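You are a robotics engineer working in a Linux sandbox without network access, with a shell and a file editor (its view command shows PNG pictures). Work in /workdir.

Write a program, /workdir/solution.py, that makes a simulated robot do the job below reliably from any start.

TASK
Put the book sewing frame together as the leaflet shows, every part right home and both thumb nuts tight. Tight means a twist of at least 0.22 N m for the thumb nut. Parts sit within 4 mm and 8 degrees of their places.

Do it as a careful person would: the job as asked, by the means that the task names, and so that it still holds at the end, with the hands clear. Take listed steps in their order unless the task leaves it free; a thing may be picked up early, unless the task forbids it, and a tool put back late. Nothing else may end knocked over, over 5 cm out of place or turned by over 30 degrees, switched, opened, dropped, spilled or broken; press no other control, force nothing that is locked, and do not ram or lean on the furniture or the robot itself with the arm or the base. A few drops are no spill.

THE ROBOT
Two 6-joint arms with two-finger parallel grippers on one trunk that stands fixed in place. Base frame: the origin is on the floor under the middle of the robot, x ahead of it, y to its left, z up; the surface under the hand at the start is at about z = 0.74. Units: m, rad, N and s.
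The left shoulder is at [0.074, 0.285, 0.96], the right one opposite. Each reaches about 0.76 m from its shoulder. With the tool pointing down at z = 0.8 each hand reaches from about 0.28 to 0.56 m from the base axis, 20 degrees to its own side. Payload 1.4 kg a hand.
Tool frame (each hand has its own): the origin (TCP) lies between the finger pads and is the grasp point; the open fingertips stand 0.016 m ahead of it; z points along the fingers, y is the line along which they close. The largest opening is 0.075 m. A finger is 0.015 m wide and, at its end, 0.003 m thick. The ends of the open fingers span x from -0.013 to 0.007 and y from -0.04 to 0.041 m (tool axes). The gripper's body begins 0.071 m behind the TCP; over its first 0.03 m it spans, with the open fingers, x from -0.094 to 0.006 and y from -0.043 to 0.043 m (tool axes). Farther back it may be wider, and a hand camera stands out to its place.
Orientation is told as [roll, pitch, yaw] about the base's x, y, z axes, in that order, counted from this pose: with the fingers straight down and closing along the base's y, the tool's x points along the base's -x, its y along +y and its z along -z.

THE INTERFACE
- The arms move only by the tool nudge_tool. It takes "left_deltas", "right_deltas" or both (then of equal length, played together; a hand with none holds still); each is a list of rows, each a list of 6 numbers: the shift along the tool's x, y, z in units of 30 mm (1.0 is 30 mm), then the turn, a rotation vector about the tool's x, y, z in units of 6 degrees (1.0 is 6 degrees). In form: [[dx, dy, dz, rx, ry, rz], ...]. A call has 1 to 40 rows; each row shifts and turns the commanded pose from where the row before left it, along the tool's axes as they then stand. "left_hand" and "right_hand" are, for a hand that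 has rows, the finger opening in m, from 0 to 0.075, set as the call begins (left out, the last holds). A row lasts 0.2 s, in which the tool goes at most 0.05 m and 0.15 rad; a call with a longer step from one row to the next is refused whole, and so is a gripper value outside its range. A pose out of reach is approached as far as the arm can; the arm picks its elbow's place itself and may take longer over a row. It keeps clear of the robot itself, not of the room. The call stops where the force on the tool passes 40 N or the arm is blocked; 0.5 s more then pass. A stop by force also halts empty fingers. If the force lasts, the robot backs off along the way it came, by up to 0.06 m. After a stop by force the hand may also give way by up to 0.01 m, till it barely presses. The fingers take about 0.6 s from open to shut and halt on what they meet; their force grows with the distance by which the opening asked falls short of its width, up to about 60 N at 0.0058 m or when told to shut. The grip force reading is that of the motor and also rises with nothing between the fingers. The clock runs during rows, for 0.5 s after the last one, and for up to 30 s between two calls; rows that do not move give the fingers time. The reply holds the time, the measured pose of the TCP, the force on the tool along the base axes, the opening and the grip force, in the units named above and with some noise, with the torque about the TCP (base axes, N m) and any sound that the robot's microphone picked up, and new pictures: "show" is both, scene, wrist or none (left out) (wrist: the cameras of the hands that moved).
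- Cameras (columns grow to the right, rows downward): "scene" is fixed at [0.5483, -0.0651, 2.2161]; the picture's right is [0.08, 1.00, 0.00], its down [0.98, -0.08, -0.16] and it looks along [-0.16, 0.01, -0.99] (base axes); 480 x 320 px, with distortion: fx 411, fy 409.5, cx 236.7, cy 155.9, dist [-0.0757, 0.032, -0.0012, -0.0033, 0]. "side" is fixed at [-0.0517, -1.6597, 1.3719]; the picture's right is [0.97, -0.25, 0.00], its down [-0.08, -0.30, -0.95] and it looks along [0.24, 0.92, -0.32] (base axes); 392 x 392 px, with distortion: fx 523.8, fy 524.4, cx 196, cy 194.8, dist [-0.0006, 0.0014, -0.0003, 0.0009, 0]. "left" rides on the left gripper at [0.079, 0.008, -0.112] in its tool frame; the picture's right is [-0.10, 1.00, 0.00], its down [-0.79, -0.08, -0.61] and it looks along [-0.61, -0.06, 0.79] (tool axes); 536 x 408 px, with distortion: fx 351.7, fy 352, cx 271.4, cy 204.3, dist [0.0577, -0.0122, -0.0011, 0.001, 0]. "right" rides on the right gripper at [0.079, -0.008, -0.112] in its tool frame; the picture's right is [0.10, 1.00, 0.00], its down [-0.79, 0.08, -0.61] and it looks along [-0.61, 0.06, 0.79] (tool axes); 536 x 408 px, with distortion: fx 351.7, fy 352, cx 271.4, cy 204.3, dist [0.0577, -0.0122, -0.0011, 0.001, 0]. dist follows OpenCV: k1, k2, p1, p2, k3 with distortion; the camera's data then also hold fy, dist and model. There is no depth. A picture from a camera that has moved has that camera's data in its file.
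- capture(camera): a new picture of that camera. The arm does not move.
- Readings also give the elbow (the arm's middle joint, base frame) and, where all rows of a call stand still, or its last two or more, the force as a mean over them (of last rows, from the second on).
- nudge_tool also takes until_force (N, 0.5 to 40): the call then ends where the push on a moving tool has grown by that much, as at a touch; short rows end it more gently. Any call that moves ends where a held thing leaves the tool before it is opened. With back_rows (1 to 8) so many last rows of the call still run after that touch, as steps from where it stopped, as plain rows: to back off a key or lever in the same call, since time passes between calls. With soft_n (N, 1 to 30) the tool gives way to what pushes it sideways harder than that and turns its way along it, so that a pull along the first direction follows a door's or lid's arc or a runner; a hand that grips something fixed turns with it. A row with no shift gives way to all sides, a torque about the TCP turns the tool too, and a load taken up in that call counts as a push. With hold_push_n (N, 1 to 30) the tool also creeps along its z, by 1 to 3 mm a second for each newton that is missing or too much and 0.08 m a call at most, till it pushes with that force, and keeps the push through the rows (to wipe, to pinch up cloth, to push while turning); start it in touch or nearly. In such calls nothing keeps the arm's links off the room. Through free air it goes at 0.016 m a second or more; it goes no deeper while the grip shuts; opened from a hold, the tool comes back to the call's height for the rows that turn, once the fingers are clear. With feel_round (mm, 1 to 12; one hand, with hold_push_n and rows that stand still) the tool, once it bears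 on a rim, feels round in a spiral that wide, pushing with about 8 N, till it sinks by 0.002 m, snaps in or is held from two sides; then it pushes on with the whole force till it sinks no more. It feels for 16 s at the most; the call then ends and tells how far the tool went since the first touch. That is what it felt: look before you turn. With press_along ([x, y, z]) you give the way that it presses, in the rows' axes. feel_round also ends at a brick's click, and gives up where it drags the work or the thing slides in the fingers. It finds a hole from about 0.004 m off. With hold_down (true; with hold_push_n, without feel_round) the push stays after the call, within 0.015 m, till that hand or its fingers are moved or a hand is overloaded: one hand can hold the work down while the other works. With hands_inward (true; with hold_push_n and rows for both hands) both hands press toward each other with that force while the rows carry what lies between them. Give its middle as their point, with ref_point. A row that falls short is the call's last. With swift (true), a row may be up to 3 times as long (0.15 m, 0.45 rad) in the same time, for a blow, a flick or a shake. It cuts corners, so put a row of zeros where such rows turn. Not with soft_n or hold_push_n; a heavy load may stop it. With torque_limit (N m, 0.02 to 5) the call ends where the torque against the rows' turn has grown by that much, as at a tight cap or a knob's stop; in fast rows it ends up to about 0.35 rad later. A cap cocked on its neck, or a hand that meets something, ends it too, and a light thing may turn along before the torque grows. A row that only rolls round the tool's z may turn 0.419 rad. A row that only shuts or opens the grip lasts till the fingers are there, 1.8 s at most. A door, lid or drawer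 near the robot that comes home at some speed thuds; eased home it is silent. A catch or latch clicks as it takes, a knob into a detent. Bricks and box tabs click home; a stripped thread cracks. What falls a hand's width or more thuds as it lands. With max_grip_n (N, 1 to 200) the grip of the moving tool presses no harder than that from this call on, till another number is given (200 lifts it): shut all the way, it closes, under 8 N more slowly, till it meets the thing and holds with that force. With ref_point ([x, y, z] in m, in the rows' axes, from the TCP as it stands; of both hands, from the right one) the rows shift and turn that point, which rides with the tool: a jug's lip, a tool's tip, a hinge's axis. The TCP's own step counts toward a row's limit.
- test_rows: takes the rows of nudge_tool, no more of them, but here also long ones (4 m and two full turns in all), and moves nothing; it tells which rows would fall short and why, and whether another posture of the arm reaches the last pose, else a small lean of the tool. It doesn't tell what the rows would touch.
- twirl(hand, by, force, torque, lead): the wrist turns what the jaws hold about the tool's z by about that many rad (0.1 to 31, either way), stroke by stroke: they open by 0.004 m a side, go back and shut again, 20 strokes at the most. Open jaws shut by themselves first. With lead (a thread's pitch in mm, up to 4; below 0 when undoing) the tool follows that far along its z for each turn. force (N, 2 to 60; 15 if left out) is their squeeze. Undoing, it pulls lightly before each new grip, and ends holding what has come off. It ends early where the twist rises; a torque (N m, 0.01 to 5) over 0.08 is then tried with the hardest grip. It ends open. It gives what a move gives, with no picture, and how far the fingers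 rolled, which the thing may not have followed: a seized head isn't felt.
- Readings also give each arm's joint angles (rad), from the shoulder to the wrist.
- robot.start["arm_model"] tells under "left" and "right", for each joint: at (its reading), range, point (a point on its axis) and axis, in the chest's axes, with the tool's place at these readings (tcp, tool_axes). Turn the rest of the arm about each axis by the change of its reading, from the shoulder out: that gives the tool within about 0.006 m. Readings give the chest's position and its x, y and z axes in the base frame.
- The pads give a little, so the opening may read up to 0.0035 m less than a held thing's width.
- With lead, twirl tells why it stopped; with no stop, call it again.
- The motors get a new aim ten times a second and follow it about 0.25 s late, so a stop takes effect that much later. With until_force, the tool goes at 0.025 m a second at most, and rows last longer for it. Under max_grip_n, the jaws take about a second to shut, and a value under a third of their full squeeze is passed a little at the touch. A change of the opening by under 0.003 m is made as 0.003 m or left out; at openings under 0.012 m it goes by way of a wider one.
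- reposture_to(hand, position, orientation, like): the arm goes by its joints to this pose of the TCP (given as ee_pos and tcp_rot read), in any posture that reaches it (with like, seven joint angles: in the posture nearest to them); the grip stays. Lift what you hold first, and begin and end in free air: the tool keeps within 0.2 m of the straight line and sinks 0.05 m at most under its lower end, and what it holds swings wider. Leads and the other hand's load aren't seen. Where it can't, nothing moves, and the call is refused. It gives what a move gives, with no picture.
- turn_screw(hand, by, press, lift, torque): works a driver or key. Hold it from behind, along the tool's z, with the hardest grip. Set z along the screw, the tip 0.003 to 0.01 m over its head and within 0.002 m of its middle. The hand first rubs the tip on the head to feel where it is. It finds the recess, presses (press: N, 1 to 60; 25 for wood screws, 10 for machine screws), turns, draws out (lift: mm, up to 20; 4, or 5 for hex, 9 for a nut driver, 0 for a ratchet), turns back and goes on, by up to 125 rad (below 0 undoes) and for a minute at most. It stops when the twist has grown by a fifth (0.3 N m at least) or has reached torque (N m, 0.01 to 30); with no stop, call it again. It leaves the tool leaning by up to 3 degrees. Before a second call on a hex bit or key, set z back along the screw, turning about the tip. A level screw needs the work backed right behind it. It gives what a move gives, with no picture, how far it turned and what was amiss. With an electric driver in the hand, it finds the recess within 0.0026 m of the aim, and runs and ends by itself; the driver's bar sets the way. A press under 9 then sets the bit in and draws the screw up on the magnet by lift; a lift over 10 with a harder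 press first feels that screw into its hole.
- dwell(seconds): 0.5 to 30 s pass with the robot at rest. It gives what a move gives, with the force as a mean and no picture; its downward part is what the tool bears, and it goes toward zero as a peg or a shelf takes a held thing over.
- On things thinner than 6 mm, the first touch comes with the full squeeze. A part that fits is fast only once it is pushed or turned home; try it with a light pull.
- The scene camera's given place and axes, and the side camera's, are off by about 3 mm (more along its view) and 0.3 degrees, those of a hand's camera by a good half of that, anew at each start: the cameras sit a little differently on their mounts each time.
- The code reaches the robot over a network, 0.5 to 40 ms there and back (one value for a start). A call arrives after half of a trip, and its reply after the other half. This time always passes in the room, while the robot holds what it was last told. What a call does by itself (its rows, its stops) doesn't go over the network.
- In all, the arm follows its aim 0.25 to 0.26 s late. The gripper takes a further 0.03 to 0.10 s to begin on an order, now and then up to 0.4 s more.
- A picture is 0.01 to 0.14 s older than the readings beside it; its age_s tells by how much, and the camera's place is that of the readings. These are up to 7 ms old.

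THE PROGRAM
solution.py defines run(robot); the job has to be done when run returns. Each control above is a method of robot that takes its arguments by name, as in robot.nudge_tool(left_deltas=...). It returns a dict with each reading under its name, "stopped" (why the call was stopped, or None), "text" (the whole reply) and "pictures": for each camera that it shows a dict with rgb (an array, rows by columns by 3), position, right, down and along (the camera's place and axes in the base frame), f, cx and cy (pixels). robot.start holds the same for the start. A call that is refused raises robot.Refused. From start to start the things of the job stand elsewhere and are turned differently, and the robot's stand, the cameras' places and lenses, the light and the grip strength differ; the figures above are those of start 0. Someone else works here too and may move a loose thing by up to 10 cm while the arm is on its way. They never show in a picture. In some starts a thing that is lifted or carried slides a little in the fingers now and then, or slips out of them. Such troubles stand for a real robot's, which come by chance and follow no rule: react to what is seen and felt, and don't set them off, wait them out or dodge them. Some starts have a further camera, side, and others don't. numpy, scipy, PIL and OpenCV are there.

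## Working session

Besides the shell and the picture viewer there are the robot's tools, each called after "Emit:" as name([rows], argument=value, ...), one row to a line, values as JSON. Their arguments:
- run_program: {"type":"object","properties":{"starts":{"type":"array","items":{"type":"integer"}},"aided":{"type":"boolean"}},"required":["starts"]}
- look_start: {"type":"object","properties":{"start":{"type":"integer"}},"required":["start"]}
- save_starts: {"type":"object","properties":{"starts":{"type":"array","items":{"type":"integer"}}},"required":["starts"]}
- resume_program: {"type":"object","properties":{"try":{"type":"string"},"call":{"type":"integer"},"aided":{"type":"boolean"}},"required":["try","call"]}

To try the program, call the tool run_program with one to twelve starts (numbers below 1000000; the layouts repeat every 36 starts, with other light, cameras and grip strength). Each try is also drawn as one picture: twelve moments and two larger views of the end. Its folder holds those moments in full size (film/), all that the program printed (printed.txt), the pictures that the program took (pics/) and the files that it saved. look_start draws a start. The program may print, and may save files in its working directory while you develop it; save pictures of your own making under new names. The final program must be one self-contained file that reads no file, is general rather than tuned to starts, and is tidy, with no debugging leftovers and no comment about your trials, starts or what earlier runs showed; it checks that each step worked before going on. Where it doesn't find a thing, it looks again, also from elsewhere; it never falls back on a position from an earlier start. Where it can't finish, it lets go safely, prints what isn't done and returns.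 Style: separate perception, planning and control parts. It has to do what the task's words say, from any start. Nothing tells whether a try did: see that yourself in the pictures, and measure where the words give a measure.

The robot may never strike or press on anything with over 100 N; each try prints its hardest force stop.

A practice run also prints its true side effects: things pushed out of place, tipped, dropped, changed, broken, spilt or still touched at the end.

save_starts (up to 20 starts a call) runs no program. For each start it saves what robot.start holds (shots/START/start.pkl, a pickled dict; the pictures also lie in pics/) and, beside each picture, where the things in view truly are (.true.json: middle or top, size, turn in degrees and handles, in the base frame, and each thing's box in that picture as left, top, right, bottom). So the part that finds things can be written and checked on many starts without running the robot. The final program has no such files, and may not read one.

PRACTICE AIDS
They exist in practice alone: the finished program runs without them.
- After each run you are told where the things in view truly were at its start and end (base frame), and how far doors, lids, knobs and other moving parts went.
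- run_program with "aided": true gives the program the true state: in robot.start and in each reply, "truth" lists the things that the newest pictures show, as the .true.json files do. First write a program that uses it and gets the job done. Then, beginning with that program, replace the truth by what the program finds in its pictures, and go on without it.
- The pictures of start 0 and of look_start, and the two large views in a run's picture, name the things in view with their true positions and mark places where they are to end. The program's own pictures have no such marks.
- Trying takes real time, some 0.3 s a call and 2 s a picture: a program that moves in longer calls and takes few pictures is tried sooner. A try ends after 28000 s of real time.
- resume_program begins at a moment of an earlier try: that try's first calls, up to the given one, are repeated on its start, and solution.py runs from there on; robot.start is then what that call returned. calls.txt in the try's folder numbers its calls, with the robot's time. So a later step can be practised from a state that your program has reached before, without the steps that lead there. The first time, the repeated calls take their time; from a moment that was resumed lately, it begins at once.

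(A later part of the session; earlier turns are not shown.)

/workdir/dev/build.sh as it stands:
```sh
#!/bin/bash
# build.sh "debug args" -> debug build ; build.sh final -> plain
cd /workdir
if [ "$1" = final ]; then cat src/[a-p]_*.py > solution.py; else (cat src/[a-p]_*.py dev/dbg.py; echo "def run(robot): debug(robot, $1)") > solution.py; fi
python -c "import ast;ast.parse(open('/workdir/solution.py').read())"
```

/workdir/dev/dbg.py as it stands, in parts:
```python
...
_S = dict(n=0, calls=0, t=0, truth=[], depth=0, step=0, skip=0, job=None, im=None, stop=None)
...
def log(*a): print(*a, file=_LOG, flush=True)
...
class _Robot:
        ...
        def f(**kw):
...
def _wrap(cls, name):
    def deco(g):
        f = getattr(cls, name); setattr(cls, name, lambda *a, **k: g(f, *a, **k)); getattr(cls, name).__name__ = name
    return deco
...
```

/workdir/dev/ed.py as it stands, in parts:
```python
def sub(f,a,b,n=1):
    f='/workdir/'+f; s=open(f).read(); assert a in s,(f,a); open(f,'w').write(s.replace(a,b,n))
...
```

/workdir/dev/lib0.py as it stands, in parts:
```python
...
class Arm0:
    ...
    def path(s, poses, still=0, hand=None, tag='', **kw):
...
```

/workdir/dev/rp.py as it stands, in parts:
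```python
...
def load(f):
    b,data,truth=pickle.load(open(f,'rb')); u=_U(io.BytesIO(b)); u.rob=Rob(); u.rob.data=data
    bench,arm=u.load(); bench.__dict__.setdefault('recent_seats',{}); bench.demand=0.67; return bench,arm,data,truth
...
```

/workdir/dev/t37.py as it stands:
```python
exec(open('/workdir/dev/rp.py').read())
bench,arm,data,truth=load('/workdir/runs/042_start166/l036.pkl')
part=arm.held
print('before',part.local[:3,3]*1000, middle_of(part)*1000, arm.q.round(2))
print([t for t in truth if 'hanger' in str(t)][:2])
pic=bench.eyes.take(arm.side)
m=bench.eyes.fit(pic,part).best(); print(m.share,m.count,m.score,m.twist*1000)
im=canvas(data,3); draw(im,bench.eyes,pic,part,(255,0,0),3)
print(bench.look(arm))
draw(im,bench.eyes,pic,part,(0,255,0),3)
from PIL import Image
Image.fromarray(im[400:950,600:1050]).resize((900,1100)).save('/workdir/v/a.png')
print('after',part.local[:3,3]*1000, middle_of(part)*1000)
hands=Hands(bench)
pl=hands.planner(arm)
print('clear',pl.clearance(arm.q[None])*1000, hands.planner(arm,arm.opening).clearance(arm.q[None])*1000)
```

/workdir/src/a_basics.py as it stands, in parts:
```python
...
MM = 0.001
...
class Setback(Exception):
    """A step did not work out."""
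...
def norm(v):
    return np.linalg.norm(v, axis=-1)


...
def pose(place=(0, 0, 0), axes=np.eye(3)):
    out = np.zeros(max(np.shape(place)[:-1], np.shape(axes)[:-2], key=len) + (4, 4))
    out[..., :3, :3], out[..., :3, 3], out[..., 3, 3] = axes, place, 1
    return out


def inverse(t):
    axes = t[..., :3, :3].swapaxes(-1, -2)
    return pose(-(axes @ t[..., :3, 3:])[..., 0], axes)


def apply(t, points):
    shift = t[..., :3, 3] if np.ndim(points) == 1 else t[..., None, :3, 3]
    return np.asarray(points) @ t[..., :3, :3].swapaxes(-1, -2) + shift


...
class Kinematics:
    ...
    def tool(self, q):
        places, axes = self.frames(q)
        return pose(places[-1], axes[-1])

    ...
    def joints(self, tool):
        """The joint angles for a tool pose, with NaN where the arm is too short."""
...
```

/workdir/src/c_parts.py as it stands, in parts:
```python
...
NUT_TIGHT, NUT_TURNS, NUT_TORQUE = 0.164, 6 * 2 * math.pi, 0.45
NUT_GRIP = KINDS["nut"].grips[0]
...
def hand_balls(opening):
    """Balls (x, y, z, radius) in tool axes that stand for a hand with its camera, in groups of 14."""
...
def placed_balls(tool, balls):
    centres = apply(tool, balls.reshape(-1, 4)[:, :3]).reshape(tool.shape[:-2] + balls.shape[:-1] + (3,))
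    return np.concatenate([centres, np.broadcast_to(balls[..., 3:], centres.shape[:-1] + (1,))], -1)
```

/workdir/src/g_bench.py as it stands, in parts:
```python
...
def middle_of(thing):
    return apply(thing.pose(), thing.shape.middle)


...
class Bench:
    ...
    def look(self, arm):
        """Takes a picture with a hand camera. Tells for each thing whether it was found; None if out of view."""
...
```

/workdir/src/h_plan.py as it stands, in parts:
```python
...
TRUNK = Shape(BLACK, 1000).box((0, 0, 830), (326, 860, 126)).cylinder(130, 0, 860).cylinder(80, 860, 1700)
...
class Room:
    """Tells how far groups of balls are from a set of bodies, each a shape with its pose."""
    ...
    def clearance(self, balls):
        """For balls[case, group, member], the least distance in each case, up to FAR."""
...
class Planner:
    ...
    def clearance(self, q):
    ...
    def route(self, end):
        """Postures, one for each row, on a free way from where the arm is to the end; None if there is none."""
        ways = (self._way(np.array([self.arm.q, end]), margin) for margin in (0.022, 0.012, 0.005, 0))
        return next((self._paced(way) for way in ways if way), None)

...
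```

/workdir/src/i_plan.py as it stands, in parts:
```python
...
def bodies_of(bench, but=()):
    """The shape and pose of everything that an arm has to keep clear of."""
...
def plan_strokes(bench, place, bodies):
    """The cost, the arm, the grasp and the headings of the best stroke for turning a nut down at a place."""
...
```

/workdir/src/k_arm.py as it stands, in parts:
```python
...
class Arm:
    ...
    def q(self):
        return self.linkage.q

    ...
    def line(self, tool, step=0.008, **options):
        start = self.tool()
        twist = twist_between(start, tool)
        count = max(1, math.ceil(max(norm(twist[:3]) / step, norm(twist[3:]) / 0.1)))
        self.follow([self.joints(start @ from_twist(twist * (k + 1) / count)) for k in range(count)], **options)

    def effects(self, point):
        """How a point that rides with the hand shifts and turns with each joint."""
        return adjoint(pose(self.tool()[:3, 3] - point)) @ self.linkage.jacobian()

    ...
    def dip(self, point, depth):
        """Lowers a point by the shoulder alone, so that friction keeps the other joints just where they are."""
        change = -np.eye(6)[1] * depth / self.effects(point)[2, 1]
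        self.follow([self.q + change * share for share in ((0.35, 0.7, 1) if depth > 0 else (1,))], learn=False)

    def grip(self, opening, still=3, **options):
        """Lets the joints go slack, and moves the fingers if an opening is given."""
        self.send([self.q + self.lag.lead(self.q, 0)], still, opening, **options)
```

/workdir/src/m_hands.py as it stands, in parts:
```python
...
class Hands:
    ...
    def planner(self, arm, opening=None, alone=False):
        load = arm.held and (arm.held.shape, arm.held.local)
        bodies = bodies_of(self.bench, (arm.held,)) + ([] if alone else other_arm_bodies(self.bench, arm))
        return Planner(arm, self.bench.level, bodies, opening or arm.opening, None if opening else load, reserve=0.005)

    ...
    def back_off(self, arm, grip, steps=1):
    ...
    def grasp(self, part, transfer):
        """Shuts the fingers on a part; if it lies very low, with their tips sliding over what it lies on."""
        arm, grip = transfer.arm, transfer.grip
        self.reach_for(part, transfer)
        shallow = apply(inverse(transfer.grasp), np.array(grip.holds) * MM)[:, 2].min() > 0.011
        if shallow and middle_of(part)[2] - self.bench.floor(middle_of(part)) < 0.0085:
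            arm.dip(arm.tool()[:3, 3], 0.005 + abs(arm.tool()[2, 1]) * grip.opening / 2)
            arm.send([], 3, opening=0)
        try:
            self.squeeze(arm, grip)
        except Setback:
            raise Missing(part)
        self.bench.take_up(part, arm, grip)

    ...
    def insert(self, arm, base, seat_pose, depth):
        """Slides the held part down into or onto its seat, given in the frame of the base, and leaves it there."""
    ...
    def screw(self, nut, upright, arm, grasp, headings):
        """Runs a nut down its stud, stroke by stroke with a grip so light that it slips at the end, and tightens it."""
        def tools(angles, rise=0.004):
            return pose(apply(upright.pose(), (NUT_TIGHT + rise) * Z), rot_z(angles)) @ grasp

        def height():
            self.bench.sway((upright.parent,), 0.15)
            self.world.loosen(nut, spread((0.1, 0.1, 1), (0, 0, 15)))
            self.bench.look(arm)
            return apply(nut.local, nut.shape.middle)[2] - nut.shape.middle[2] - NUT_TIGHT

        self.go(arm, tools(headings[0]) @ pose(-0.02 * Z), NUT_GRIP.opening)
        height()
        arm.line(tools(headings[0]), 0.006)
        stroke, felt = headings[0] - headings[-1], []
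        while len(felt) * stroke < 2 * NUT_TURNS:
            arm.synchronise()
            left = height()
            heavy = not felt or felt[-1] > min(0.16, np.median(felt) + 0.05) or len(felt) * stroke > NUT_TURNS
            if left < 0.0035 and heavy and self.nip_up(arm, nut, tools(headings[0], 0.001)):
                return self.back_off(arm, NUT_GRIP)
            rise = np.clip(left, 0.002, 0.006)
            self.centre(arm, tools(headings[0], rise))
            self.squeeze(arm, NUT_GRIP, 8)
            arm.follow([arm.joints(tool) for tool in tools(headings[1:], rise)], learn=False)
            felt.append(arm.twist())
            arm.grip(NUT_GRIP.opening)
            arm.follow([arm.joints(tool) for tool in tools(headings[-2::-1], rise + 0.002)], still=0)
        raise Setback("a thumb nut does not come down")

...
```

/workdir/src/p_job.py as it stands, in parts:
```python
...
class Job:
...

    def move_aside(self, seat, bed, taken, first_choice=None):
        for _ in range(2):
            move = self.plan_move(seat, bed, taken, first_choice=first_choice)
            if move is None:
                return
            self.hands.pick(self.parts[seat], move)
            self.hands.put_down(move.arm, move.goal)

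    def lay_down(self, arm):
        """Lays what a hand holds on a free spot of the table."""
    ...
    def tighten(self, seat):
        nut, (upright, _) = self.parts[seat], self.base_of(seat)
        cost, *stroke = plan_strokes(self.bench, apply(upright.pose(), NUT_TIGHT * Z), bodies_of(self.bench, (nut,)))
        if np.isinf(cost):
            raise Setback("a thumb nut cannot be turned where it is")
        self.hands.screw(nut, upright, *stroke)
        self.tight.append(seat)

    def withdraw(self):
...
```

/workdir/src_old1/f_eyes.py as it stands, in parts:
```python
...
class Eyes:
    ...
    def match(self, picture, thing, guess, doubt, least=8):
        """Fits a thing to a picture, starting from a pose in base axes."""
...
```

```bash
cd /workdir; cat dev/dbg.py | cut -c1-260
```

```text
# ---- development aids (not part of the final program) ----
import pickle as _pk, time as _tm, traceback as _tb
np.set_printoptions(precision=1, suppress=True, linewidth=190)
_S = dict(n=0, calls=0, t=0, truth=[], depth=0, step=0, skip=0, job=None, im=None, stop=None)
_LOG = open('log.txt', 'w')
def log(*a): print(*a, file=_LOG, flush=True)
def show(T): return f"{T[:3, 3] * 1e3} {rot_vector(T) / DEG}"
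class _Robot:
    def __init__(s, r): s.r = r; s.start = r.start; s.Refused = r.Refused
    def __getattr__(s, k):
        def f(**kw):
            _S['calls'] += 1
            try: r = getattr(s.r, k)(**kw)
            except s.Refused as e: log('  !! refused', k, e); raise
            _S['t'] = r.get('t', _S['t'])
            if k == 'capture': _S['truth'] = r.get('truth') or []
            else:
                odd = [l for l in r['text'].split('\n') if not l.startswith(('left_', 'right_', 'chest', 't:')) and 'joints allow' not in l and 'stops so far' not in l]
                if odd: log('  !!', _S['calls'], k, odd)
            return r
        return f
def _flush():
    if _S['im'] is not None: cv2.imwrite(f"d{_S['n']:03d}_{_S['cam']}.jpg", _S['im'][..., ::-1], [1, 80]); _S['im'] = None
def _wrap(cls, name):
    def deco(g):
        f = getattr(cls, name); setattr(cls, name, lambda *a, **k: g(f, *a, **k)); getattr(cls, name).__name__ = name
    return deco
@_wrap(Eyes, 'picture')
def _(f, self, name, data):
    _flush(); p = f(self, name, data); _S['n'] += 1; p.n = _S['n']; _S['data'] = data; _S['pic'] = p
    im = (255 * (np.asarray(data['rgb']) / 255.) ** 0.75).astype(np.uint8)
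    _S.update(cam=name, im=cv2.resize(im, None, fx=2, fy=2, interpolation=cv2.INTER_CUBIC))
    return p
def _draw(eyes, thing, col):
    picture, T = _S['pic'], thing.pose()
    S = inverse(picture.camera.pose()) @ T; eye = inverse(S)[:3, 3]; E = thing.shape.edges(eye)
    k = eyes.unhidden(picture, apply(T, E.points), (thing,)) & ~thing.shape.hides(eye, E.points + 0.001 * E.outward, -0.15 * MM)
    for u, v in picture.project(apply(S, E.points[k])): cv2.circle(_S['im'], (int(round(2 * u + .5)), int(round(2 * v + .5))), 1, col, -1)
_NAMES = dict(bed='frame bed', stand='parts stand', crossbar='crossbar', upright='upright', collar='height collar', nut='thumb nut', anchor='tape anchor', hanger='tape hanger')
def _true(thing):
    c = [t for t in _S['truth'] if t['name'] == _NAMES[thing.name] and 'centre' in t]
    return min(c, key=lambda t: norm(middle_of(thing) - t['centre']), default=None)
def _err(thing):
    t = _true(thing)
    if t is None: return ''
    return f"err {(middle_of(thing) - t['centre']) * 1e3} tilt {math.acos(min(1, abs(thing.pose()[2, 2]))) / DEG:.0f}/{t.get('tilt')} yaw {heading(thing.pose()) / DEG:.0f}/{t.get('yaw')}"
@_wrap(Eyes, 'fit')
def _(f, self, picture, thing, *a):
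    e = f(self, picture, thing, *a); e.thing = thing; return e
@_wrap(EdgeFit, 'best')
def _(f, self, *a, **k):
    m = f(self, *a, **k)
    if m is not None and hasattr(self, 'thing'): _S.setdefault('ms', {}).setdefault(self.thing, []).append(m)
    return m
def _report(bench, seen):
    for th, ms in _S.pop('ms', {}).items():
        r = seen.get(th, bench.knows(th)); m = max(ms, key=lambda m: m.score)
        log(f"    p{_S['n']}{_S['cam'][0]}{'*' if any(a.held is th for a in bench.arms.values()) else ''} {th.name} {r} {ms[0].share:.2f}" + (f">{m.share:.2f}" if len(ms) > 1 else '') + f"/{m.count}", m.twist[:3] * 1e3, m.twist[3:] / DEG, _err(th) if bench.kno
        if bench.knows(th): _draw(bench.eyes, th, (0, 255, 255) if r else (255, 0, 255))
@_wrap(Bench, 'look')
def _(f, self, arm):
    if _S.get('dump'):
        import io; b = io.BytesIO(); _P(b).dump((self, arm))
        seen = f(self, arm); _report(self, seen)
        _pk.dump((b.getvalue(), _S['data'], _S['truth']), open(f"l{_S['n']:03d}.pkl", 'wb')); return seen
    seen = f(self, arm); _report(self, seen); return seen
@_wrap(Bench, 'overlook')
def _(f, self):
    r = f(self); _report(self, {}); log('  overlook', [tuple(np.round(p[:2] * 100).astype(int).tolist()) for p in r]); _pk.dump((self.outline, self.leaflet), open('table.pkl', 'wb'))
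    back = inverse(_S['pic'].camera.pose())
    for P in (np.column_stack([self.outline, np.full(len(self.outline), .74)]), apply(self.leaflet, np.array([[0, -.21, 0], [0, .21, 0], [.185, .21, .265], [.185, -.21, .265]]))):
        cv2.polylines(_S['im'], [np.round(2 * _S['pic'].project(apply(back, P))).astype(np.int32)], True, (255, 255, 0))
    return r
def _word(a):
    if isinstance(a, Node): return f"{a.name}{np.round(middle_of(a) * 1e3).astype(int)}"
    if isinstance(a, Arm): return a.side
    if isinstance(a, Seat): return f"{a.kind}@{a.x}"
    if isinstance(a, Transfer): return f"{a.arm.side} w{a.grip.width} risk {a.grip.risk} askew {math.degrees(math.asin(min(1, abs(a.grasp[2, 1])))):.0f} cost {a.cost:.1f} endtilt {math.atan2(-(a.goal @ a.grasp)[2, 0], -(a.goal @ a.grasp)[2, 2]):.2f}"
    if isinstance(a, np.ndarray) and a.shape in ((3,), (4, 4)): return str(np.round((a if a.ndim == 1 else a[:3, 3]) * 1e3).astype(int))
    return ''
for _name in ('view', 'pick', 'put_down', 'insert', 'drag', 'screw', 'nip_up', 'slide_home', 'call_onlooker', 'check_seat'):
    @_wrap(Hands, _name)
    def _(f, self, *a, _name=_name, **k):
        log(f"  > {_name} c{_S['calls']} p{_S['n']}", *filter(None, map(_word, a))); return f(self, *a, **k)
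@_wrap(Arm, 'twist')
def _(f, self):
    r = f(self); log(f"    twist {r:.2f} read {self.reply[self.side + '_torque'][2]} q5 {self.q[5]:.2f} lag {(self.aim - self.q)[5] * 1e3:.0f} w {self.opening}", self.tool()[:3, 3] * 1e3); return r
@_wrap(Arm, 'grip')
def _(f, self, opening, *a, **k):
    f(self, opening, *a, **k)
    if opening == 0 and k.get('max_grip_n') != 8: log('    shut', self.opening, self.reply[self.side + '_finger_force'])
@_wrap(Hands, 'squeeze')
def _(f, self, arm, grip, *a):
    if grip.stretch is None:
        T = arm.tool(); tips = np.vstack([FINGER_END + Y * arm.opening / 2, (FINGER_END + Y * arm.opening / 2) * [1, -1, 1]])
        log('    tips', (apply(T, tips)[[0, 2, 4, 6], 2] - .74) * 1e3, 'at', T[:3, 3] * 1e3, 'axes z', T[2, :3] * 100, 'lag', (arm.aim - arm.q) * 1e3, 'q', arm.q * 100)
        if _S.get('peek'):
            self.bench.eyes.take(arm.side)
            for th in self.world.things:
                if norm(middle_of(th) - T[:3, 3]) < 0.06: _draw(self.bench.eyes, th, (0, 255, 255))
    return f(self, arm, grip, *a)
@_wrap(Hands, 'pick')
def _(f, self, part, transfer):
    rng = _S.setdefault('rng', np.random.default_rng(int(np.asarray(_S['robot'].start['pictures']['scene']['rgb']).sum()) + _S.get('seed', 0)))
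    done = _S.setdefault('dropped', [])
    _S['drop'] = done.count(part) < _S.get('again', 1) and rng.uniform() < _S.get('drops', {}).get(part.name, 0) and _S['step'] >= _S.get('dropfrom', 0)
    return f(self, part, transfer)
@_wrap(Hands, 'travel')
def _(f, self, arm, q):
    path = self.planner(arm).route(q) if arm.held and _S.get('drop') and np.isfinite(q).all() else None
    if path is None: return f(self, arm, q)
    _S['drop'] = False; _S['dropped'].append(arm.held)
    if _S['rng'].uniform() > 0.15: arm.follow(path[:1 + _S['rng'].integers(len(path))], still=0)
    else: arm.line(pose(-0.02 * Z) @ arm.tool())
    log('  !! DROP', _word(arm.held))
    arm.grip(arm.opening + 0.008, still=2); arm.grip(0, still=1)
    raise Setback('dropped')
@_wrap(Hunt, 'rule_out')
def _(f, self, tried): log('   miss', tried * [1e3, 1e3, 1 / DEG]); return f(self, tried)
@_wrap(Fitting, 'landing')
def _(f, self): r = f(self); log('    landing', r * [1e3, 1e3, 1 / DEG], f"h {(self.height() - self.depth) * 1e3:.1f}"); return r
@_wrap(Job, 'recover')
def _(f, self, trouble):
    log(f"  !! SETBACK c{_S['calls']} p{_S['n']}", trouble, [x.name for x in _tb.extract_tb(trouble.__traceback__) if x.name not in ('_', '<lambda>')][1:]); return f(self, trouble)
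class _Stop(Exception): pass
_SHARED = {**{('shape', k): v.shape for k, v in KINDS.items()}, **{('grip', k, i): g for k, v in KINDS.items() for i, g in enumerate(v.grips)}}
class _P(_pk.Pickler):
    def persistent_id(self, o):
        if isinstance(o, _Robot): return 'robot'
        if isinstance(o, (Shape, Grip)): return next((k for k, v in _SHARED.items() if v is o), None)
        return o.__name__ if isinstance(o, type) and globals().get(o.__name__) is o else None
class _U(_pk.Unpickler):
    def persistent_load(self, n): return _S['robot'] if n == 'robot' else _SHARED[n] if isinstance(n, tuple) else globals()[n]
@_wrap(Job, 'persist')
def _(f, self, action, *a, **k):
    if _S['depth'] == 0:
        _S['step'] += 1
        if _S['step'] < _S['skip']: return
        _P(open(f"s{_S['step']:02d}.pkl", 'wb')).dump((self, _S['calls']))
        if _S['stop'] and _S['step'] >= _S['stop']: raise _Stop
    log(f"= step {_S['step']} {action.__name__}", *filter(None, map(_word, a[:1])), f"c{_S['calls']} t{_S['t']:.0f} real {_tm.time() - _S['t0']:.0f}")
    _S['depth'] += 1
    try: return f(self, action, *a, **{**k, **({'tries': _S['tries']} if _S['tries'] else {})})
    finally: _S['depth'] -= 1
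def debug(robot, resume=None, step=0, stop=None, tries=None, dump=True, **more):
    _S.update(more); _S.update(dump=dump, robot=_Robot(robot), skip=step, stop=stop, t0=_tm.time(), tries=tries)
    if resume: job, _S['calls'] = _U(open(f'/workdir/runs/{resume}/s{step:02d}.pkl', 'rb')).load()
    else: job = Job(_S['robot'])
    job.bench.__dict__.setdefault('recent_seats', {}); job.searched = {}
    try:
        job.build(); job.withdraw(); log('= DONE')
    except _Stop: log('= STOP')
    except Setback as e: log('= FAILED', e)
    except Exception: log('= CRASH', _tb.format_exc())
    log(f"= end c{_S['calls']} t{_S['t']:.0f} real {_tm.time() - _S['t0']:.0f} cpu {_tm.process_time():.0f}"); _flush()
```

```bash
cd /workdir; python - <<'E'
s=open('/workdir/dev/dbg.py').read()
s=s.replace("@_wrap(Arm, 'twist')","""@_wrap(Arm, 'send')
def _(f, self, aims, *a, **k):
    r = f(self, aims, *a, **k)
    if _S.get('verbose'):
        gap = Room([(TRUNK, np.eye(4))]).clearance(placed_balls(self.kinematics.tool(self.q[None]), hand_balls(self.opening)[:-1]))[0]
        log(f"      c{_S['calls']} {self.side} rows {len(aims)} at", self.tool()[:3, 3] * 1e3, 'q', self.q * 100, 'lag', (self.aim - self.q) * 1e3, f"w {self.opening} trunk {gap * 1e3:.1f}", self.reply[self.side + '_force'], [l for l in self.reply['text'].split('\\n') if 'joints allow' in l])
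    return r
@_wrap(Arm, 'twist')""",1)
open('/workdir/dev/dbg.py','w').write(s)
E
dev/build.sh "resume='042_start166', step=2, stop=3, tries=1, verbose=1"
```

```text
(no output)
```

Emit:
resume_program(try="042_start166", call=81, aided=true)

```text
start 166: the program ran to its end; ended at 210 s after 0 calls; force stops 0; side effects: none; picture: runs/043_start166/film.png
truly, at the start (base frame, m): frame bed middle [0.459, 0.021, 0.753], turned -88.0 degrees; tape anchor middle [0.382, 0.305, 0.773], turned -81.0 degrees; tape hanger middle [0.203, 0.279, 0.747], turned 3.0 degrees; tape anchor middle [0.392, 0.245, 0.773], turned -81.0 degrees; tape hanger middle [0.258, 0.419, 0.747], turned 156.0 degrees; tape anchor middle [0.335, -0.265, 0.773], turned -90.0 degrees; tape hanger middle [0.205, -0.215, 0.747], turned -16.0 degrees; tape anchor middle [0.335, -0.205, 0.773], turned -90.0 degrees; tape hanger middle [0.332, -0.421, 0.747], turned -107.0 degrees; upright middle [0.446, 0.378, 0.84], turned -81.0 degrees; height collar middle [0.374, 0.366, 0.778], turned -81.0 degrees; upright middle [0.41, -0.327, 0.84], turned -90.0 degrees; height collar middle [0.337, -0.327, 0.778], turned -90.0 degrees; crossbar middle [0.29, 0.061, 0.748], turned -98.0 degrees; thumb nut middle [0.216, 0.186, 0.749], turned -15.0 degrees; thumb nut middle [0.216, -0.103, 0.749], turned 71.0 degrees
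truly, at the end (base frame, m): frame bed middle [0.459, 0.021, 0.753], turned -88.0 degrees; tape anchor middle [0.382, 0.305, 0.773], turned -81.0 degrees; tape hanger middle [0.203, 0.279, 0.747], turned 3.0 degrees; tape anchor middle [0.392, 0.245, 0.773], turned -81.0 degrees; tape hanger middle [0.258, 0.419, 0.747], turned 156.0 degrees; tape anchor middle [0.335, -0.265, 0.773], turned -90.0 degrees; tape hanger middle [0.205, -0.215, 0.747], turned -16.0 degrees; tape anchor middle [0.335, -0.205, 0.773], turned -90.0 degrees; tape hanger middle [0.332, -0.421, 0.747], turned -107.0 degrees; upright middle [0.446, 0.378, 0.84], turned -81.0 degrees; height collar middle [0.374, 0.366, 0.778], turned -81.0 degrees; upright middle [0.41, -0.327, 0.84], turned -90.0 degrees; height collar middle [0.337, -0.327, 0.778], turned -90.0 degrees; crossbar middle [0.29, 0.061, 0.748], turned -98.0 degrees; thumb nut middle [0.216, 0.186, 0.749], turned -15.0 degrees; thumb nut middle [0.216, -0.103, 0.749], turned 71.0 degrees
```

```bash
cd /workdir; tail -20 runs/043_start166/log.txt | cut -c1-200
```

```text
  File "solution.py", line 2822, in <lambda>
    f = getattr(cls, name); setattr(cls, name, lambda *a, **k: g(f, *a, **k)); getattr(cls, name).__name__ = name
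                                                               ~^^^^^^^^^^^^
  File "solution.py", line 2946, in _
    try: return f(self, action, *a, **{**k, **({'tries': _S['tries']} if _S['tries'] else {})})
                ~^^^^^^^^^^^^^^^^^^^^^^^^^^^^^^^^^^^^^^^^^^^^^^^^^^^^^^^^^^^^^^^^^^^^^^^^^^^^^^
  File "solution.py", line 2560, in persist
    return action(*arguments)
  File "solution.py", line 2700, in move_aside
    self.hands.pick(self.parts[seat], move)
    ~~~~~~~~~~~~~~~^^^^^^^^^^^^^^^^^^^^^^^^
  File "solution.py", line 2822, in <lambda>
    f = getattr(cls, name); setattr(cls, name, lambda *a, **k: g(f, *a, **k)); getattr(cls, name).__name__ = name
                                                               ~^^^^^^^^^^^^
  File "solution.py", line 2907, in _
    rng = _S.setdefault('rng', np.random.default_rng(int(np.asarray(_S['robot'].start['pictures']['scene']['rgb']).sum()) + _S.get('seed', 0)))
                                                                    ~~~~~~~~~~~~~~~~~~~~~~~~~~~~~^^^^^^^^^
KeyError: 'scene'

= end c81 t0 real 3 cpu 3
```

```bash
cd /workdir; sed -i "s/int(np.asarray(_S\['robot'\].start\['pictures'\]\['scene'\]\['rgb'\]).sum())/int(abs(middle_of(part)).sum() * 1e7)/" dev/dbg.py; grep -c "abs(middle_of(part)).sum" dev/dbg.py; dev/build.sh "resume='042_start166', step=2, stop=3, tries=1, verbose=1"
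```

```text
1
```

Emit:
resume_program(try="042_start166", call=81, aided=true)

```text
start 166: the program ran to its end; ended at 263 s after 34 calls; force stops 0; side effects: none; picture: runs/044_start166/film.png
truly, at the start (base frame, m): frame bed middle [0.459, 0.021, 0.753], turned -88.0 degrees; tape anchor middle [0.382, 0.305, 0.773], turned -81.0 degrees; tape hanger middle [0.203, 0.279, 0.747], turned 3.0 degrees; tape anchor middle [0.392, 0.245, 0.773], turned -81.0 degrees; tape hanger middle [0.258, 0.419, 0.747], turned 156.0 degrees; tape anchor middle [0.335, -0.265, 0.773], turned -90.0 degrees; tape hanger middle [0.205, -0.215, 0.747], turned -16.0 degrees; tape anchor middle [0.335, -0.205, 0.773], turned -90.0 degrees; tape hanger middle [0.332, -0.421, 0.747], turned -107.0 degrees; upright middle [0.446, 0.378, 0.84], turned -81.0 degrees; height collar middle [0.374, 0.366, 0.778], turned -81.0 degrees; upright middle [0.41, -0.327, 0.84], turned -90.0 degrees; height collar middle [0.337, -0.327, 0.778], turned -90.0 degrees; crossbar middle [0.29, 0.061, 0.748], turned -98.0 degrees; thumb nut middle [0.216, 0.186, 0.749], turned -15.0 degrees; thumb nut middle [0.216, -0.103, 0.749], turned 71.0 degrees
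truly, at the end (base frame, m): frame bed middle [0.459, 0.021, 0.753], turned -88.0 degrees; tape anchor middle [0.382, 0.305, 0.773], turned -81.0 degrees; tape hanger middle [0.203, 0.279, 0.747], turned 3.0 degrees; tape anchor middle [0.392, 0.245, 0.773], turned -81.0 degrees; tape hanger middle [0.258, 0.419, 0.747], turned 156.0 degrees; tape anchor middle [0.335, -0.265, 0.773], turned -90.0 degrees; tape hanger middle [0.174, -0.224, 0.749], turned -11.0 degrees; tape anchor middle [0.335, -0.205, 0.773], turned -90.0 degrees; tape hanger middle [0.278, -0.522, 0.747], turned 147.0 degrees; upright middle [0.446, 0.378, 0.84], turned -81.0 degrees; height collar middle [0.374, 0.366, 0.778], turned -81.0 degrees; upright middle [0.41, -0.327, 0.84], turned -90.0 degrees; height collar middle [0.337, -0.327, 0.778], turned -90.0 degrees; crossbar middle [0.29, 0.061, 0.748], turned -98.0 degrees; thumb nut middle [0.216, 0.186, 0.749], turned -15.0 degrees; thumb nut middle [0.216, -0.103, 0.749], turned 71.0 degrees
```

```bash
cd /workdir; grep -A40 "hanger@27" runs/044_start166/log.txt | cut -c1-230
```

```text
= step 2 move_aside hanger@27 c102 t238 real 20
  > pick c102 p5 hanger[ 205 -215  748] right w0.02 risk 0 askew 0 cost 2.6 endtilt -0.27
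      c103 right rows 24 at [ 219.  -233.4  804.1] q [ 56.   32.1 232.4  79.1  -4.2 -74.5] lag [  1.3  11.9  14.  -14.2  -6.2  -9.9] w 0.0322 trunk 29.7 [-0.1, 0.0, 0.2] ["right joints allow a turn about the tool's z of: [2.967, -
    p6r stand True 0.93/47 [ 0.1 -0.4 -1.4] [-0.2 -0.2  0.2] 
    p6r hanger True 0.56>0.61/95 [-1.7 -1.8 -1.5] [ -0.9  -1.2 -12.6] err [0.4 0.1 0.6] tilt 82/79 yaw -16/-16.0
    p6r nut True 0.85/32 [-0.6  0.2  1.4] [ 0.3  0.  -0.2] err [-0.4 -0.5  0. ] tilt 0/0 yaw 26/71.0
      c106 right rows 4 at [ 215.9 -235.3  779. ] q [ 46.5  52.1 223.9  82.4 -14.5 -85.6] lag [ -7.7  16.8  -9.8  13.7 -15.2 -12.8] w 0.0322 trunk 26.3 [-2.0, -0.8, 1.5] ["right joints allow a turn about the tool's z of: [3.142, -
    p7r stand True 0.91/16 [-0.3 -0.4 -0.2] [-0.  -0.1  0.1] 
    p7r hanger True 0.60>0.62/94 [-1.7 -3.3 -1.8] [-0.6 -0.8 -2.7] err [0.6 0.2 0.5] tilt 82/79 yaw -17/-16.0
    p7r nut True 0.90/14 [-0.3  0.2  0.3] [ 0.1 -0.1  0.1] err [-0.2 -0.4  0. ] tilt 0/0 yaw 26/71.0
      c108 right rows 4 at [ 203.9 -238.4  763.5] q [ 46.4  57.5 227.4  76.8 -16.4 -85.9] lag [ -6.8  22.1   3.5 -15.4 -16.5  -8.9] w 0.032 trunk 15.9 [0.6, 0.1, 5.8] ["right joints allow a turn about the tool's z of: [3.142, -0.5
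      c109 right rows 1 at [ 203.8 -238.2  763.6] q [ 46.7  57.6 227.2  76.8 -16.2 -84.6] lag [ -3.3  22.6  -0.8 -26.7  -3.1   8. ] w 0.0322 trunk 15.6 [0.5, -0.1, 4.2] ["right joints allow a turn about the tool's z of: [3.142, -0
      c110 right rows 1 at [ 203.8 -238.3  763.4] q [ 46.6  57.7 227.2  76.7 -16.2 -84.6] lag [  0.1  24.1  -2.1 -28.4  -1.    0.4] w 0.032 trunk 15.9 [-0.2, -1.0, 5.7] ["right joints allow a turn about the tool's z of: [3.142, -0
      c111 right rows 1 at [ 203.8 -238.2  763.4] q [ 46.6  57.7 227.2  76.7 -16.2 -84.6] lag [ -0.4  25.4  -2.3 -30.3  -0.7  -0. ] w 0.032 trunk 15.9 [-0.8, -1.6, 6.4] ["right joints allow a turn about the tool's z of: [3.142, -0
      c112 right rows 3 at [ 201.5 -239.2  762.7] q [ 46.5  62.4 223.5  81.  -16.4 -84.8] lag [  0.8  71.8  34.2 -48.    1.4   1.3] w 0.0319 trunk 13.5 [6.6, 3.9, 18.6] ["right joints allow a turn about the tool's z of: [2.967, -0
      c113 right rows 0 at [ 181.5 -249.8  760.2] q [ 46.5  67.2 226.4  82.2 -15.8 -84.5] lag [  1.1  23.5   5.8 -59.7  -4.7  -1.2] w 0.0184 trunk 3.2 [1.1, 1.0, 6.2] ["right joints allow a turn about the tool's z of: [2.967, -0.5
      c114 right rows 1 at [ 180.9 -250.1  760.7] q [ 46.5  66.9 226.6  82.3 -15.8 -84.7] lag [-0.4  4.3 -4.7 -5.9 -0.7  1.3] w 0.0184 trunk 2.5 [-0.7, -0.2, 0.1] ["right joints allow a turn about the tool's z of: [3.142, -0.524]"
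    shut 0.0184 57.2
  !! 115 nudge_tool ['stopped in row 5 (right hand): the held thing left the tool; the commanded pose is now the measured one']
      c115 right rows 5 at [ 182.5 -249.7  788.8] q [ 46.3  56.4 226.5  92.6 -15.8 -84.8] lag [0. 0. 0. 0. 0. 0.] w 0.0 trunk 3.3 [-0.3, -0.8, -1.6] ["right joints allow a turn about the tool's z of: [3.142, -0.524]"]
= FAILED the right arm stopped: stopped in row 5 (right hand): the held thing left the tool; the commanded pose is now the measured one
= end c115 t263 real 36 cpu 9
```

```bash
cd /workdir; cat > dev/t38.py <<'E'
exec(open('/workdir/dev/rp.py').read())
import re
for f in sorted(glob.glob(f'/workdir/runs/{sys.argv[1]}_*/log.txt')):
    L=open(f).read().split('\n'); d=os.path.dirname(f)
    for i,l in enumerate(L):
        if '> pick' in l and 'hanger' in l:
            for m in L[i+1:i+40]:
                if 'SETBACK' in m: print(d[-12:],l[8:70],m[14:90]); break
                g=re.match(r'\s+p(\d+)[lr]\* hanger',m)
                if g:
                    bench,arm,data,truth=load(f'{d}/l{int(g[1]):03d}.pkl'); part=arm.held
                    h=np.array(arm.hold.holds[0])*MM; a=apply(part.local,h); bench.look(arm); b=apply(part.local,h)
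                    e=arm.effects(arm.tool()[:3,3]-0.03*Z)[:3,1]
                    print(d[-12:],f'ratio {norm(e[:2])/abs(e[2]):.1f} ytilt {abs(arm.tool()[2,1]):.2f} xz {arm.tool()[2,0]:.2f}',a[[0,2]]*1e3,b[[0,2]]*1e3, arm.hold.width); break
E
python dev/t38.py 042 | sort -k3 | cut -c1-150
```

```text
042_start146 ratio 0.3 ytilt 0.01 xz -0.71 [-2.  14.4] [-2.  14.4] 0.014
042_start171 ratio 0.4 ytilt 0.01 xz -0.55 [-5.5 10.8] [-5.9 10.5] 0.02
042_start146 ratio 0.4 ytilt 0.02 xz -0.42 [-3.8 10.2] [-4.   9.6] 0.02
042_start163 ratio 0.4 ytilt 0.02 xz -0.45 [-1.9 12.7] [-1.9 12.2] 0.02
042_start176 ratio 0.4 ytilt 0.02 xz -0.55 [-1.8 13.8] [-1.9 13.7] 0.014
042_start146 ratio 0.4 ytilt 0.02 xz -0.56 [-4.5 10.4] [-4.7 10.5] 0.02
042_start162 ratio 0.4 ytilt 0.03 xz -0.63 [-4.  10.7] [-3.8 10.6] 0.02
042_start146 ratio 0.4 ytilt 0.04 xz -0.77 [-4.4 11.3] [-4.1 11.9] 0.02
042_start173 ratio 0.4 ytilt 0.05 xz -0.49 [-3.6 10. ] [-3.9  9.3] 0.02
042_start173 ratio 0.4 ytilt 0.05 xz 0.36 [-3.1  7.2] [-3.8  7. ] 0.02
042_start167 ratio 0.4 ytilt 0.06 xz -0.56 [-4.9 11.2] [-5.  11.2] 0.02
042_start176 ratio 0.4 ytilt 0.07 xz 0.57 [-2.2  8.5] [-2.3  8.1] 0.02
042_start147 ratio 0.4 ytilt 0.26 xz -0.33 [-1.7 11.3] [-1.2 10.5] 0.02
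042_start162 ratio 0.4 ytilt 0.27 xz 0.51 [ 0.1 12.3] [ 0.6 12.6] 0.02
042_start170 ratio 0.4 ytilt 0.30 xz 0.32 [ 1.1 11.1] [ 0.7 10.9] 0.02
042_start146 ratio 0.5 ytilt 0.00 xz 0.12 [-4.5  6.4] [-4.6  6.2] 0.02
042_start147 ratio 0.5 ytilt 0.00 xz 0.21 [-4.2  7.1] [-4.3  6.2] 0.02
042_start167 ratio 0.5 ytilt 0.01 xz -0.27 [-3.5  8.9] [-3.6  9.1] 0.02
042_start171 ratio 0.5 ytilt 0.01 xz 0.30 [-3.8  6.8] [-4.2  6.2] 0.02
042_start147 ratio 0.5 ytilt 0.02 xz -0.24 [-2.5 11.4] [-1.8 11.2] 0.02
042_start163 ratio 0.5 ytilt 0.02 xz 0.09 [-3.7  8.6] [-4.4  8.7] 0.02
042_start168 ratio 0.5 ytilt 0.04 xz 0.26 [-2.4  7.9] [-2.5  7.5] 0.02
042_start167 ratio 0.5 ytilt 0.16 xz -0.03 [-2.6 10.3] [-3.   9.4] 0.02
042_start167 ratio 0.6 ytilt 0.01 xz 0.50 [-3.8  6.5] [-4.3  6.4] 0.02
042_start162 ratio 0.6 ytilt 0.02 xz 0.11 [-3.7  7.6] [-4.3  7.3] 0.02
042_start171 ratio 0.6 ytilt 0.02 xz 0.11 [-4.3  6.1] [-4.3  6.9] 0.02
042_start168 ratio 0.6 ytilt 0.03 xz 0.51 [-3.1  7.4] [-3.4  7. ] 0.02
042_start168 ratio 0.6 ytilt 0.08 xz 0.59 [-1.9  8.5] [-2.2  8.6] 0.02
042_start146 ratio 0.6 ytilt 0.11 xz -0.12 [-1.9 12.3] [-2.1 12.1] 0.02
042_start176 ratio 0.7 ytilt 0.00 xz -0.24 [-2.4  9.3] [-2.   9.5] 0.02
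042_start171 ratio 0.7 ytilt 0.00 xz -0.24 [-3.   9.7] [-2.6  9.5] 0.02
042_start173 ratio 0.7 ytilt 0.00 xz 0.35 [-3.1  6.9] [-2.8  6.7] 0.02
042_start176 ratio 0.7 ytilt 0.00 xz 0.45 [-4.3  7.1] [-4.3  6.6] 0.02
042_start147 ratio 0.7 ytilt 0.00 xz 0.52 [-3.1  7.1] [-3.3  6.2] 0.02
042_start176 ratio 0.7 ytilt 0.00 xz 0.56 [-3.7  7.8] [-3.6  7.5] 0.02
042_start170 ratio 0.7 ytilt 0.00 xz 0.59 [-4.5  5.8] [-4.3  5.1] 0.02
042_start167 ratio 0.7 ytilt 0.01 xz -0.22 [-2.4 10.3] [-2.2  9.5] 0.02
042_start171 ratio 0.7 ytilt 0.01 xz -0.23 [-1.5 11.2] [-1.2 11.3] 0.02
042_start162 ratio 0.7 ytilt 0.01 xz -0.24 [-1.9 10.1] [-1.6  9.3] 0.02
042_start170 ratio 0.7 ytilt 0.01 xz 0.15 [-3.9  7.3] [-4.2  7.1] 0.02
042_start177 ratio 0.7 ytilt 0.01 xz 0.23 [-4.1  7. ] [-4.1  6.9] 0.02
042_start146 ratio 0.7 ytilt 0.01 xz 0.34 [-3.8  6.4] [-4.2  6.1] 0.02
042_start147 ratio 0.7 ytilt 0.01 xz 0.46 [-3.7  7.1] [-3.6  7.2] 0.02
042_start146 ratio 0.7 ytilt 0.01 xz 0.46 [-3.8  6.9] [-4.1  6.6] 0.02
042_start171 ratio 0.7 ytilt 0.01 xz 0.52 [-2.8  7.1] [-3.2  7.2] 0.02
042_start167 ratio 0.7 ytilt 0.01 xz 0.60 [-3.8  6.8] [-3.5  6.3] 0.02
042_start177 ratio 0.7 ytilt 0.01 xz 0.60 [-4.5  7.9] [-4.5  6.7] 0.02
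042_start171 ratio 0.7 ytilt 0.02 xz 0.59 [-3.8  5.7] [-3.9  5.6] 0.02
042_start162 ratio 0.7 ytilt 0.02 xz 0.60 [-3.9  6.3] [-3.8  5.9] 0.02
042_start168 ratio 0.7 ytilt 0.03 xz 0.19 [-2.3  7.7] [-2.7  9.6] 0.02
042_start177 ratio 0.7 ytilt 0.03 xz 0.30 [-2.8  7.7] [-2.9  7.6] 0.02
042_start146 ratio 0.7 ytilt 0.10 xz 0.50 [-2.2 10.5] [-2.2 10.6] 0.02
042_start163 ratio 0.7 ytilt 0.23 xz 0.07 [-1.3 12. ] [-1.8 12.2] 0.02
042_start166 ratio 0.8 ytilt 0.01 xz -0.20 [-1.7 10.8] [-1.3 10.3] 0.02
042_start170 ratio 0.8 ytilt 0.02 xz 0.23 [-4.6  6.4] [-4.8  6.5] 0.02
042_start167 ratio 0.8 ytilt 0.02 xz 0.57 [-3.7  6.2] [-4.1  5.9] 0.02
042_start170 ratio 0.8 ytilt 0.05 xz 0.39 [-3.5  7.6] [-3.2  6.7] 0.02
042_start170 ratio 0.8 ytilt 0.08 xz -0.16 [-2.2 10.3] [-2.5 10.6] 0.02
042_start173 ratio 0.9 ytilt 0.01 xz 0.04 [-3.1  8.8] [-3.   8.2] 0.02
042_start162 ratio 0.9 ytilt 0.01 xz 0.56 [-2.9  6.1] [-3.1  5.6] 0.02
042_start170 ratio 0.9 ytilt 0.01 xz 0.59 [-3.5  6.3] [-3.7  5.9] 0.02
042_start163 ratio 0.9 ytilt 0.03 xz 0.59 [-3.8  6.4] [-3.8  5.7] 0.02
042_start177 ratio 1.0 ytilt 0.01 xz -0.00 [-3.3  8.7] [-3.   7.8] 0.02
042_start173 ratio 1.0 ytilt 0.01 xz 0.49 [-3.4  6.8] [-3.6  6.8] 0.02
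042_start176 ratio 1.0 ytilt 0.03 xz 0.62 [-3.3  7.2] [-3.4  6.7] 0.02
042_start173 ratio 1.0 ytilt 0.08 xz 0.59 [-2.8  8.6] [-2.8  8.8] 0.02
042_start177 ratio 1.0 ytilt 0.14 xz 0.41 [-2.2  9.8] [-2.8  9.2] 0.02
042_start167 ratio 1.1 ytilt 0.00 xz 0.60 [-3.9  6.3] [-3.9  6.2] 0.02
042_start147 ratio 1.1 ytilt 0.12 xz 0.59 [-2.5  9.7] [-2.6  9.9] 0.02
042_start163 ratio 1.4 ytilt 0.14 xz 0.59 [-1.9 10.2] [-2.3 10.1] 0.02
042_start166 ratio 1.9 ytilt 0.54 xz 0.29 [-18.3  -3.8] [-11.7  22.2] 0.02
042_start166  c115 p36 hanger[ 180 -218  767] left w0.014 risk 3.0 askew 58 122 p37 the hanger is not where it was ['move_aside', 'pick', 'grasp', 're
```

```bash
cd /workdir; grep -n "Grip" -B1 -A3 src/c_parts.py | sed -n 1,70p; cat dev/ed.py; cat >> dev/t37.py <<'E'
job=Job.__new__(Job); job.bench=bench; job.hands=hands; job.chance=np.random.default_rng(0)
def pd(arm,goal):
    q=hands.planner(arm).joints(pose(0.02*Z)@goal@inverse(part.local)); print(goal[:3,3]*1e3,q, hands.planner(arm).clearance(q[None])*1e3); r=hands.planner(arm).route(q); print(None if r is None else len(r))
hands.put_down=pd
job.lay_down(arm)
E
python dev/t37.py | tail -2
```

```text
76-# out of an awkward place, and it may turn in them.
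77:Grip = namedtuple("Grip", "lines width opening holds stretch risk", defaults=(None, 0))
78-Kind = namedtuple("Kind", "count shape turns symmetries rests grips")
79-STANDING, LYING = (0, 0), (90, 0)
80-ALL_ROUND = rot_z(np.arange(12) * 15 * DEG) @ X
--
85-    "crossbar": Kind(1, crossbar_shape(), 2, symmetries(2, 16), [STANDING, LYING],
86:                     [Grip([Y], 0.028, 0.042, [(x, 0, 8) for x in (0, -20, 20, -40, 40)], (0, 16)),
87:                      Grip([Z], 0.016, 0.03, [(x, y, 8) for x in (0, -30, 30) for y in (-8, 8)])]),
88-    "upright": Kind(2, upright_shape(), 4, symmetries(4), [LYING, (90, 30), (90, 60), STANDING],
89:                    [Grip(ALL_ROUND, 0.027, 0.041, [(0, 0, 121)], (115, 128)),
90:                     Grip(ALL_ROUND, 0.021, 0.035, [(0, 0, z) for z in (45, 75, 100)], risk=1)]),
91-    "collar": Kind(2, collar_shape(), 16, symmetries(16, 20), [STANDING, LYING],
92:                   [Grip(ALL_ROUND, 0.03, 0.044, [(0, 0, 10)], (0, 20)),
93:                    Grip([Z], 0.02, 0.034, OFF_CENTRE + 10 * Z, risk=1),
94:                    Grip(askew(1.5), 0.02, 0.046, OFF_CENTRE + 10 * Z, risk=2.5)]),
95-    "nut": Kind(2, nut_shape(), 8, symmetries(16, 18), [STANDING, LYING],
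96:                [Grip(ALL_ROUND, 0.036, 0.05, [(0, 0, 9)], (0, 18)),
97:                 Grip([Z], 0.018, 0.032, OFF_CENTRE + 9 * Z, risk=1),
98:                 Grip(askew(1.5), 0.018, 0.048, OFF_CENTRE + 9 * Z, risk=2.5)]),
99-    "anchor": Kind(4, anchor_shape(), 2, symmetries(2), [LYING, STANDING],
100:                   [Grip([X], 0.028, 0.037, [(0, 0, 28), (0, 0, 19)], (0, 34)), Grip([Z], 0.034, 0.046, [(0, 0, 17)]),
101:                    Grip(askew(0.1, 0.4), 0.028, 0.048, [(0, 0, 7), (0, 0, 17), (0, 0, 27)], risk=2.5),
102:                    Grip(askew(0.7, 1.1, 1.8, 4), 0.04, 0.056, [(0, 0, 17)], risk=3)]),
103-    "hanger": Kind(4, hanger_shape(), 2, symmetries(2), [(79, 0), (86, 90), STANDING, (180, 0)],
104:                   [Grip(ALL_ROUND, 0.02, 0.032, [(0, 0, 51)], (42, 56)),
105:                    Grip(askew(0.2, 0.55), 0.014, 0.044, [(0, 0, 27)], risk=2.7),
106:                    Grip(askew(0.85, 1.2, 1.6), 0.014, 0.066, [(0, 0, 28)], risk=3.0),
107:                    Grip(askew(0.5, 0.9), 0.022, 0.036, [(0, 0, 47)], risk=5.2),
108:                    Grip([Z], 0.056, 0.068, [(0, 0, 28)], risk=3.7)]),
109-}
110-
111-# A seat's place along the slot line and above the bed's underside, how far the part slides to get there, and the
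def sub(f,a,b,n=1):
    f='/workdir/'+f; s=open(f).read(); assert a in s,(f,a); open(f,'w').write(s.replace(a,b,n))
def between(f,a,b,new):
    f='/workdir/'+f; s=open(f).read(); i=s.index(a); j=s.index(b,i) if b else len(s); open(f,'w').write(s[:i]+new+s[j:])
[ 307.9 -142.4  746.9] [0.7 0.7 1.8 1.  0.1 0.8] [21.3]
16
```

```bash
cd /workdir; python - <<'E'
import sys; sys.path.insert(0,'dev')
from ed import *
sub('src/m_hands.py',"""            arm.dip(arm.tool()[:3, 3], 0.005 + abs(arm.tool()[2, 1]) * grip.opening / 2)
""","""            depth = 0.005 + abs(arm.tool()[2, 1]) * (grip.opening - grip.width) / 2
            arm.line(pose(-depth * Z) @ arm.tool(), 0.002, learn=False)
""")
sub('src/p_job.py',"""    def move_aside(self, seat, bed, taken, first_choice=None):
""","""    def move_aside(self, seat, bed, taken, first_choice=None):
        for arm in self.hands.arms:
            if arm.held:
                self.lay_down(arm)
""")
sub('src/p_job.py',"""        cost, *stroke = plan_strokes(self.bench, apply(upright.pose(), NUT_TIGHT * Z), bodies_of(self.bench, (nut,)))
        if np.isinf(cost):
            raise Setback("a thumb nut cannot be turned where it is")
        self.hands.screw(nut, upright, *stroke)
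        self.tight.append(seat)
""","""        place = apply(upright.pose(), NUT_TIGHT * Z)
        cost, arm, *stroke = plan_strokes(self.bench, place, bodies_of(self.bench, (nut,)))
        if np.isinf(cost):
            raise Setback("a thumb nut cannot be turned where it is")
        try:
            self.hands.screw(nut, upright, arm, *stroke)
            self.tight.append(seat)
        finally:
            if norm(arm.tool()[:3, 3] - middle_of(nut)) < 0.03:
                self.hands.back_off(arm, NUT_GRIP)
""")
sub('src/m_hands.py',"""                return self.back_off(arm, NUT_GRIP)
""","""                return
""")
E
sed -n '/^def plan_strokes/,/^def /p' src/i_plan.py; cat src/l_fitting.py
```

```text
def plan_strokes(bench, place, bodies):
    """The cost, the arm, the grasp and the headings of the best stroke for turning a nut down at a place."""
    tools, _ = grasps("nut", NUT_GRIP, np.eye(4))
    tools = tools[(tools[:, 1, 1] > 0.999) & (tools[:, 0, 2] > -0.01)][::2][:3]
    headings = np.arange(math.pi, -math.pi, -STROKE_STEP)
    options = [(np.inf, None, None, None)]
    for arm, grasp in itertools.product(bench.arms.values(), tools):
        planner = Planner(arm, bench.level, bodies, NUT_GRIP.opening)
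        stages = staged(pose(place, rot_z(headings)) @ grasp, (0,), (0.02,))
        q = planner.joints(stages)
        able = (q[..., 2] > 0.95).all(1) & (abs(q[:, 0, 3:]) < [1.35, 1.1, 1.9]).all(1)
        if able.any() and bodies:
            able[able] = planner.clearance(q[able, 0]) > 0.0015
        runs = [list(run) for ok, run in itertools.groupby(range(len(able)), able.__getitem__) if ok]
        run = max(runs, key=len, default=[])
        if len(run) > 6:
            stretch = (np.maximum(1.5 - q[run, 0, 2], 0) ** 2).mean()
            cost = 2 / (len(run) * STROKE_STEP) + 1.5 * grasp[0, 2] ** 2 + 3 * stretch
            options.append((cost, arm, grasp, headings[run]))
    return min(options, key=lambda option: option[0])


def slide(start, end, count):
class Fitting:
    """A held part on its way to its seat, which is given in the frame of a base and lies a depth below the way in."""

    def __init__(self, arm, base, local, depth):
        self.arm, self.part, self.base, self.local, self.depth = arm, arm.held, base, local, depth
        self.onlooker, self.viewpoints = None, []
        surface = self.part.shape.surface
        self.span = 0 if KINDS[self.part.name].turns > 4 else min(surface[surface[:, 2] < 0.01, 0].max(), POSTS[1] * MM)
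        self.sole = Z * (0 if self.seat()[2, 2] > 0 else surface[:, 2].max())

    def seat(self):
        return self.base.pose() @ self.local

    def foot(self):
        return apply(self.part.pose(), self.sole)

    def height(self):
        """How far the part's higher end stands above its place."""
        ends = self.sole + np.outer((-1, 1), X) * self.span
        return (apply(self.part.pose(), ends) - apply(self.seat(), ends))[:, 2].max()

    def well_in(self):
        beside = norm((self.foot() - apply(self.seat(), self.sole))[:2])
        return beside < 0.006 and self.height() < max(self.depth / 2, self.depth - 0.006)

    def tool(self, height):
        return pose(height * Z) @ self.seat() @ inverse(self.part.local)

    def _slant(self):
        """The foot's twist for each metre that a dip raises it."""
        effect = self.arm.effects(self.foot())[:, 1]
        return effect / effect[2]

    def landing(self):
        """The shift and the turn against the seat with which a dip from here comes to the way in."""
        turn = rot_vector(self.part.pose() @ inverse(self.seat()))
        off = np.concatenate([self.foot() - apply(self.seat(), self.sole), turn])
        return (off - self._slant() * (off[2] - self.depth))[[0, 1, 5]]

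    def hover(self, above, mark):
        """The tool pose, point and weights for settling where a dip will land with this shift and turn."""
        slant, sole = self._slant(), apply(self.seat(), self.sole)
        off = np.array([mark[0], mark[1], self.depth, 0, 0, mark[2]]) + above * slant
        tool = pose(off[:3]) @ turned_about(sole, rot(off[3:])) @ self.seat() @ inverse(self.part.local)
        shear = np.eye(6)
        shear[:, 2] -= slant * [1, 1, 0, 1, 1, 1]
        turn = 0.5 * MM / max(self.span, 0.02) if self.span else 0.1
        tolerance = [0.5 * MM, 0.5 * MM, 2.2 * MM, 0.03, 1.5 * MM / max(self.span, 0.05), turn]
        weights = adjoint(pose(axes=self.seat()[:3, :3].T)) @ shear / np.array(tolerance)[:, None]
        return tool, apply(self.part.local, self.sole), weights
```

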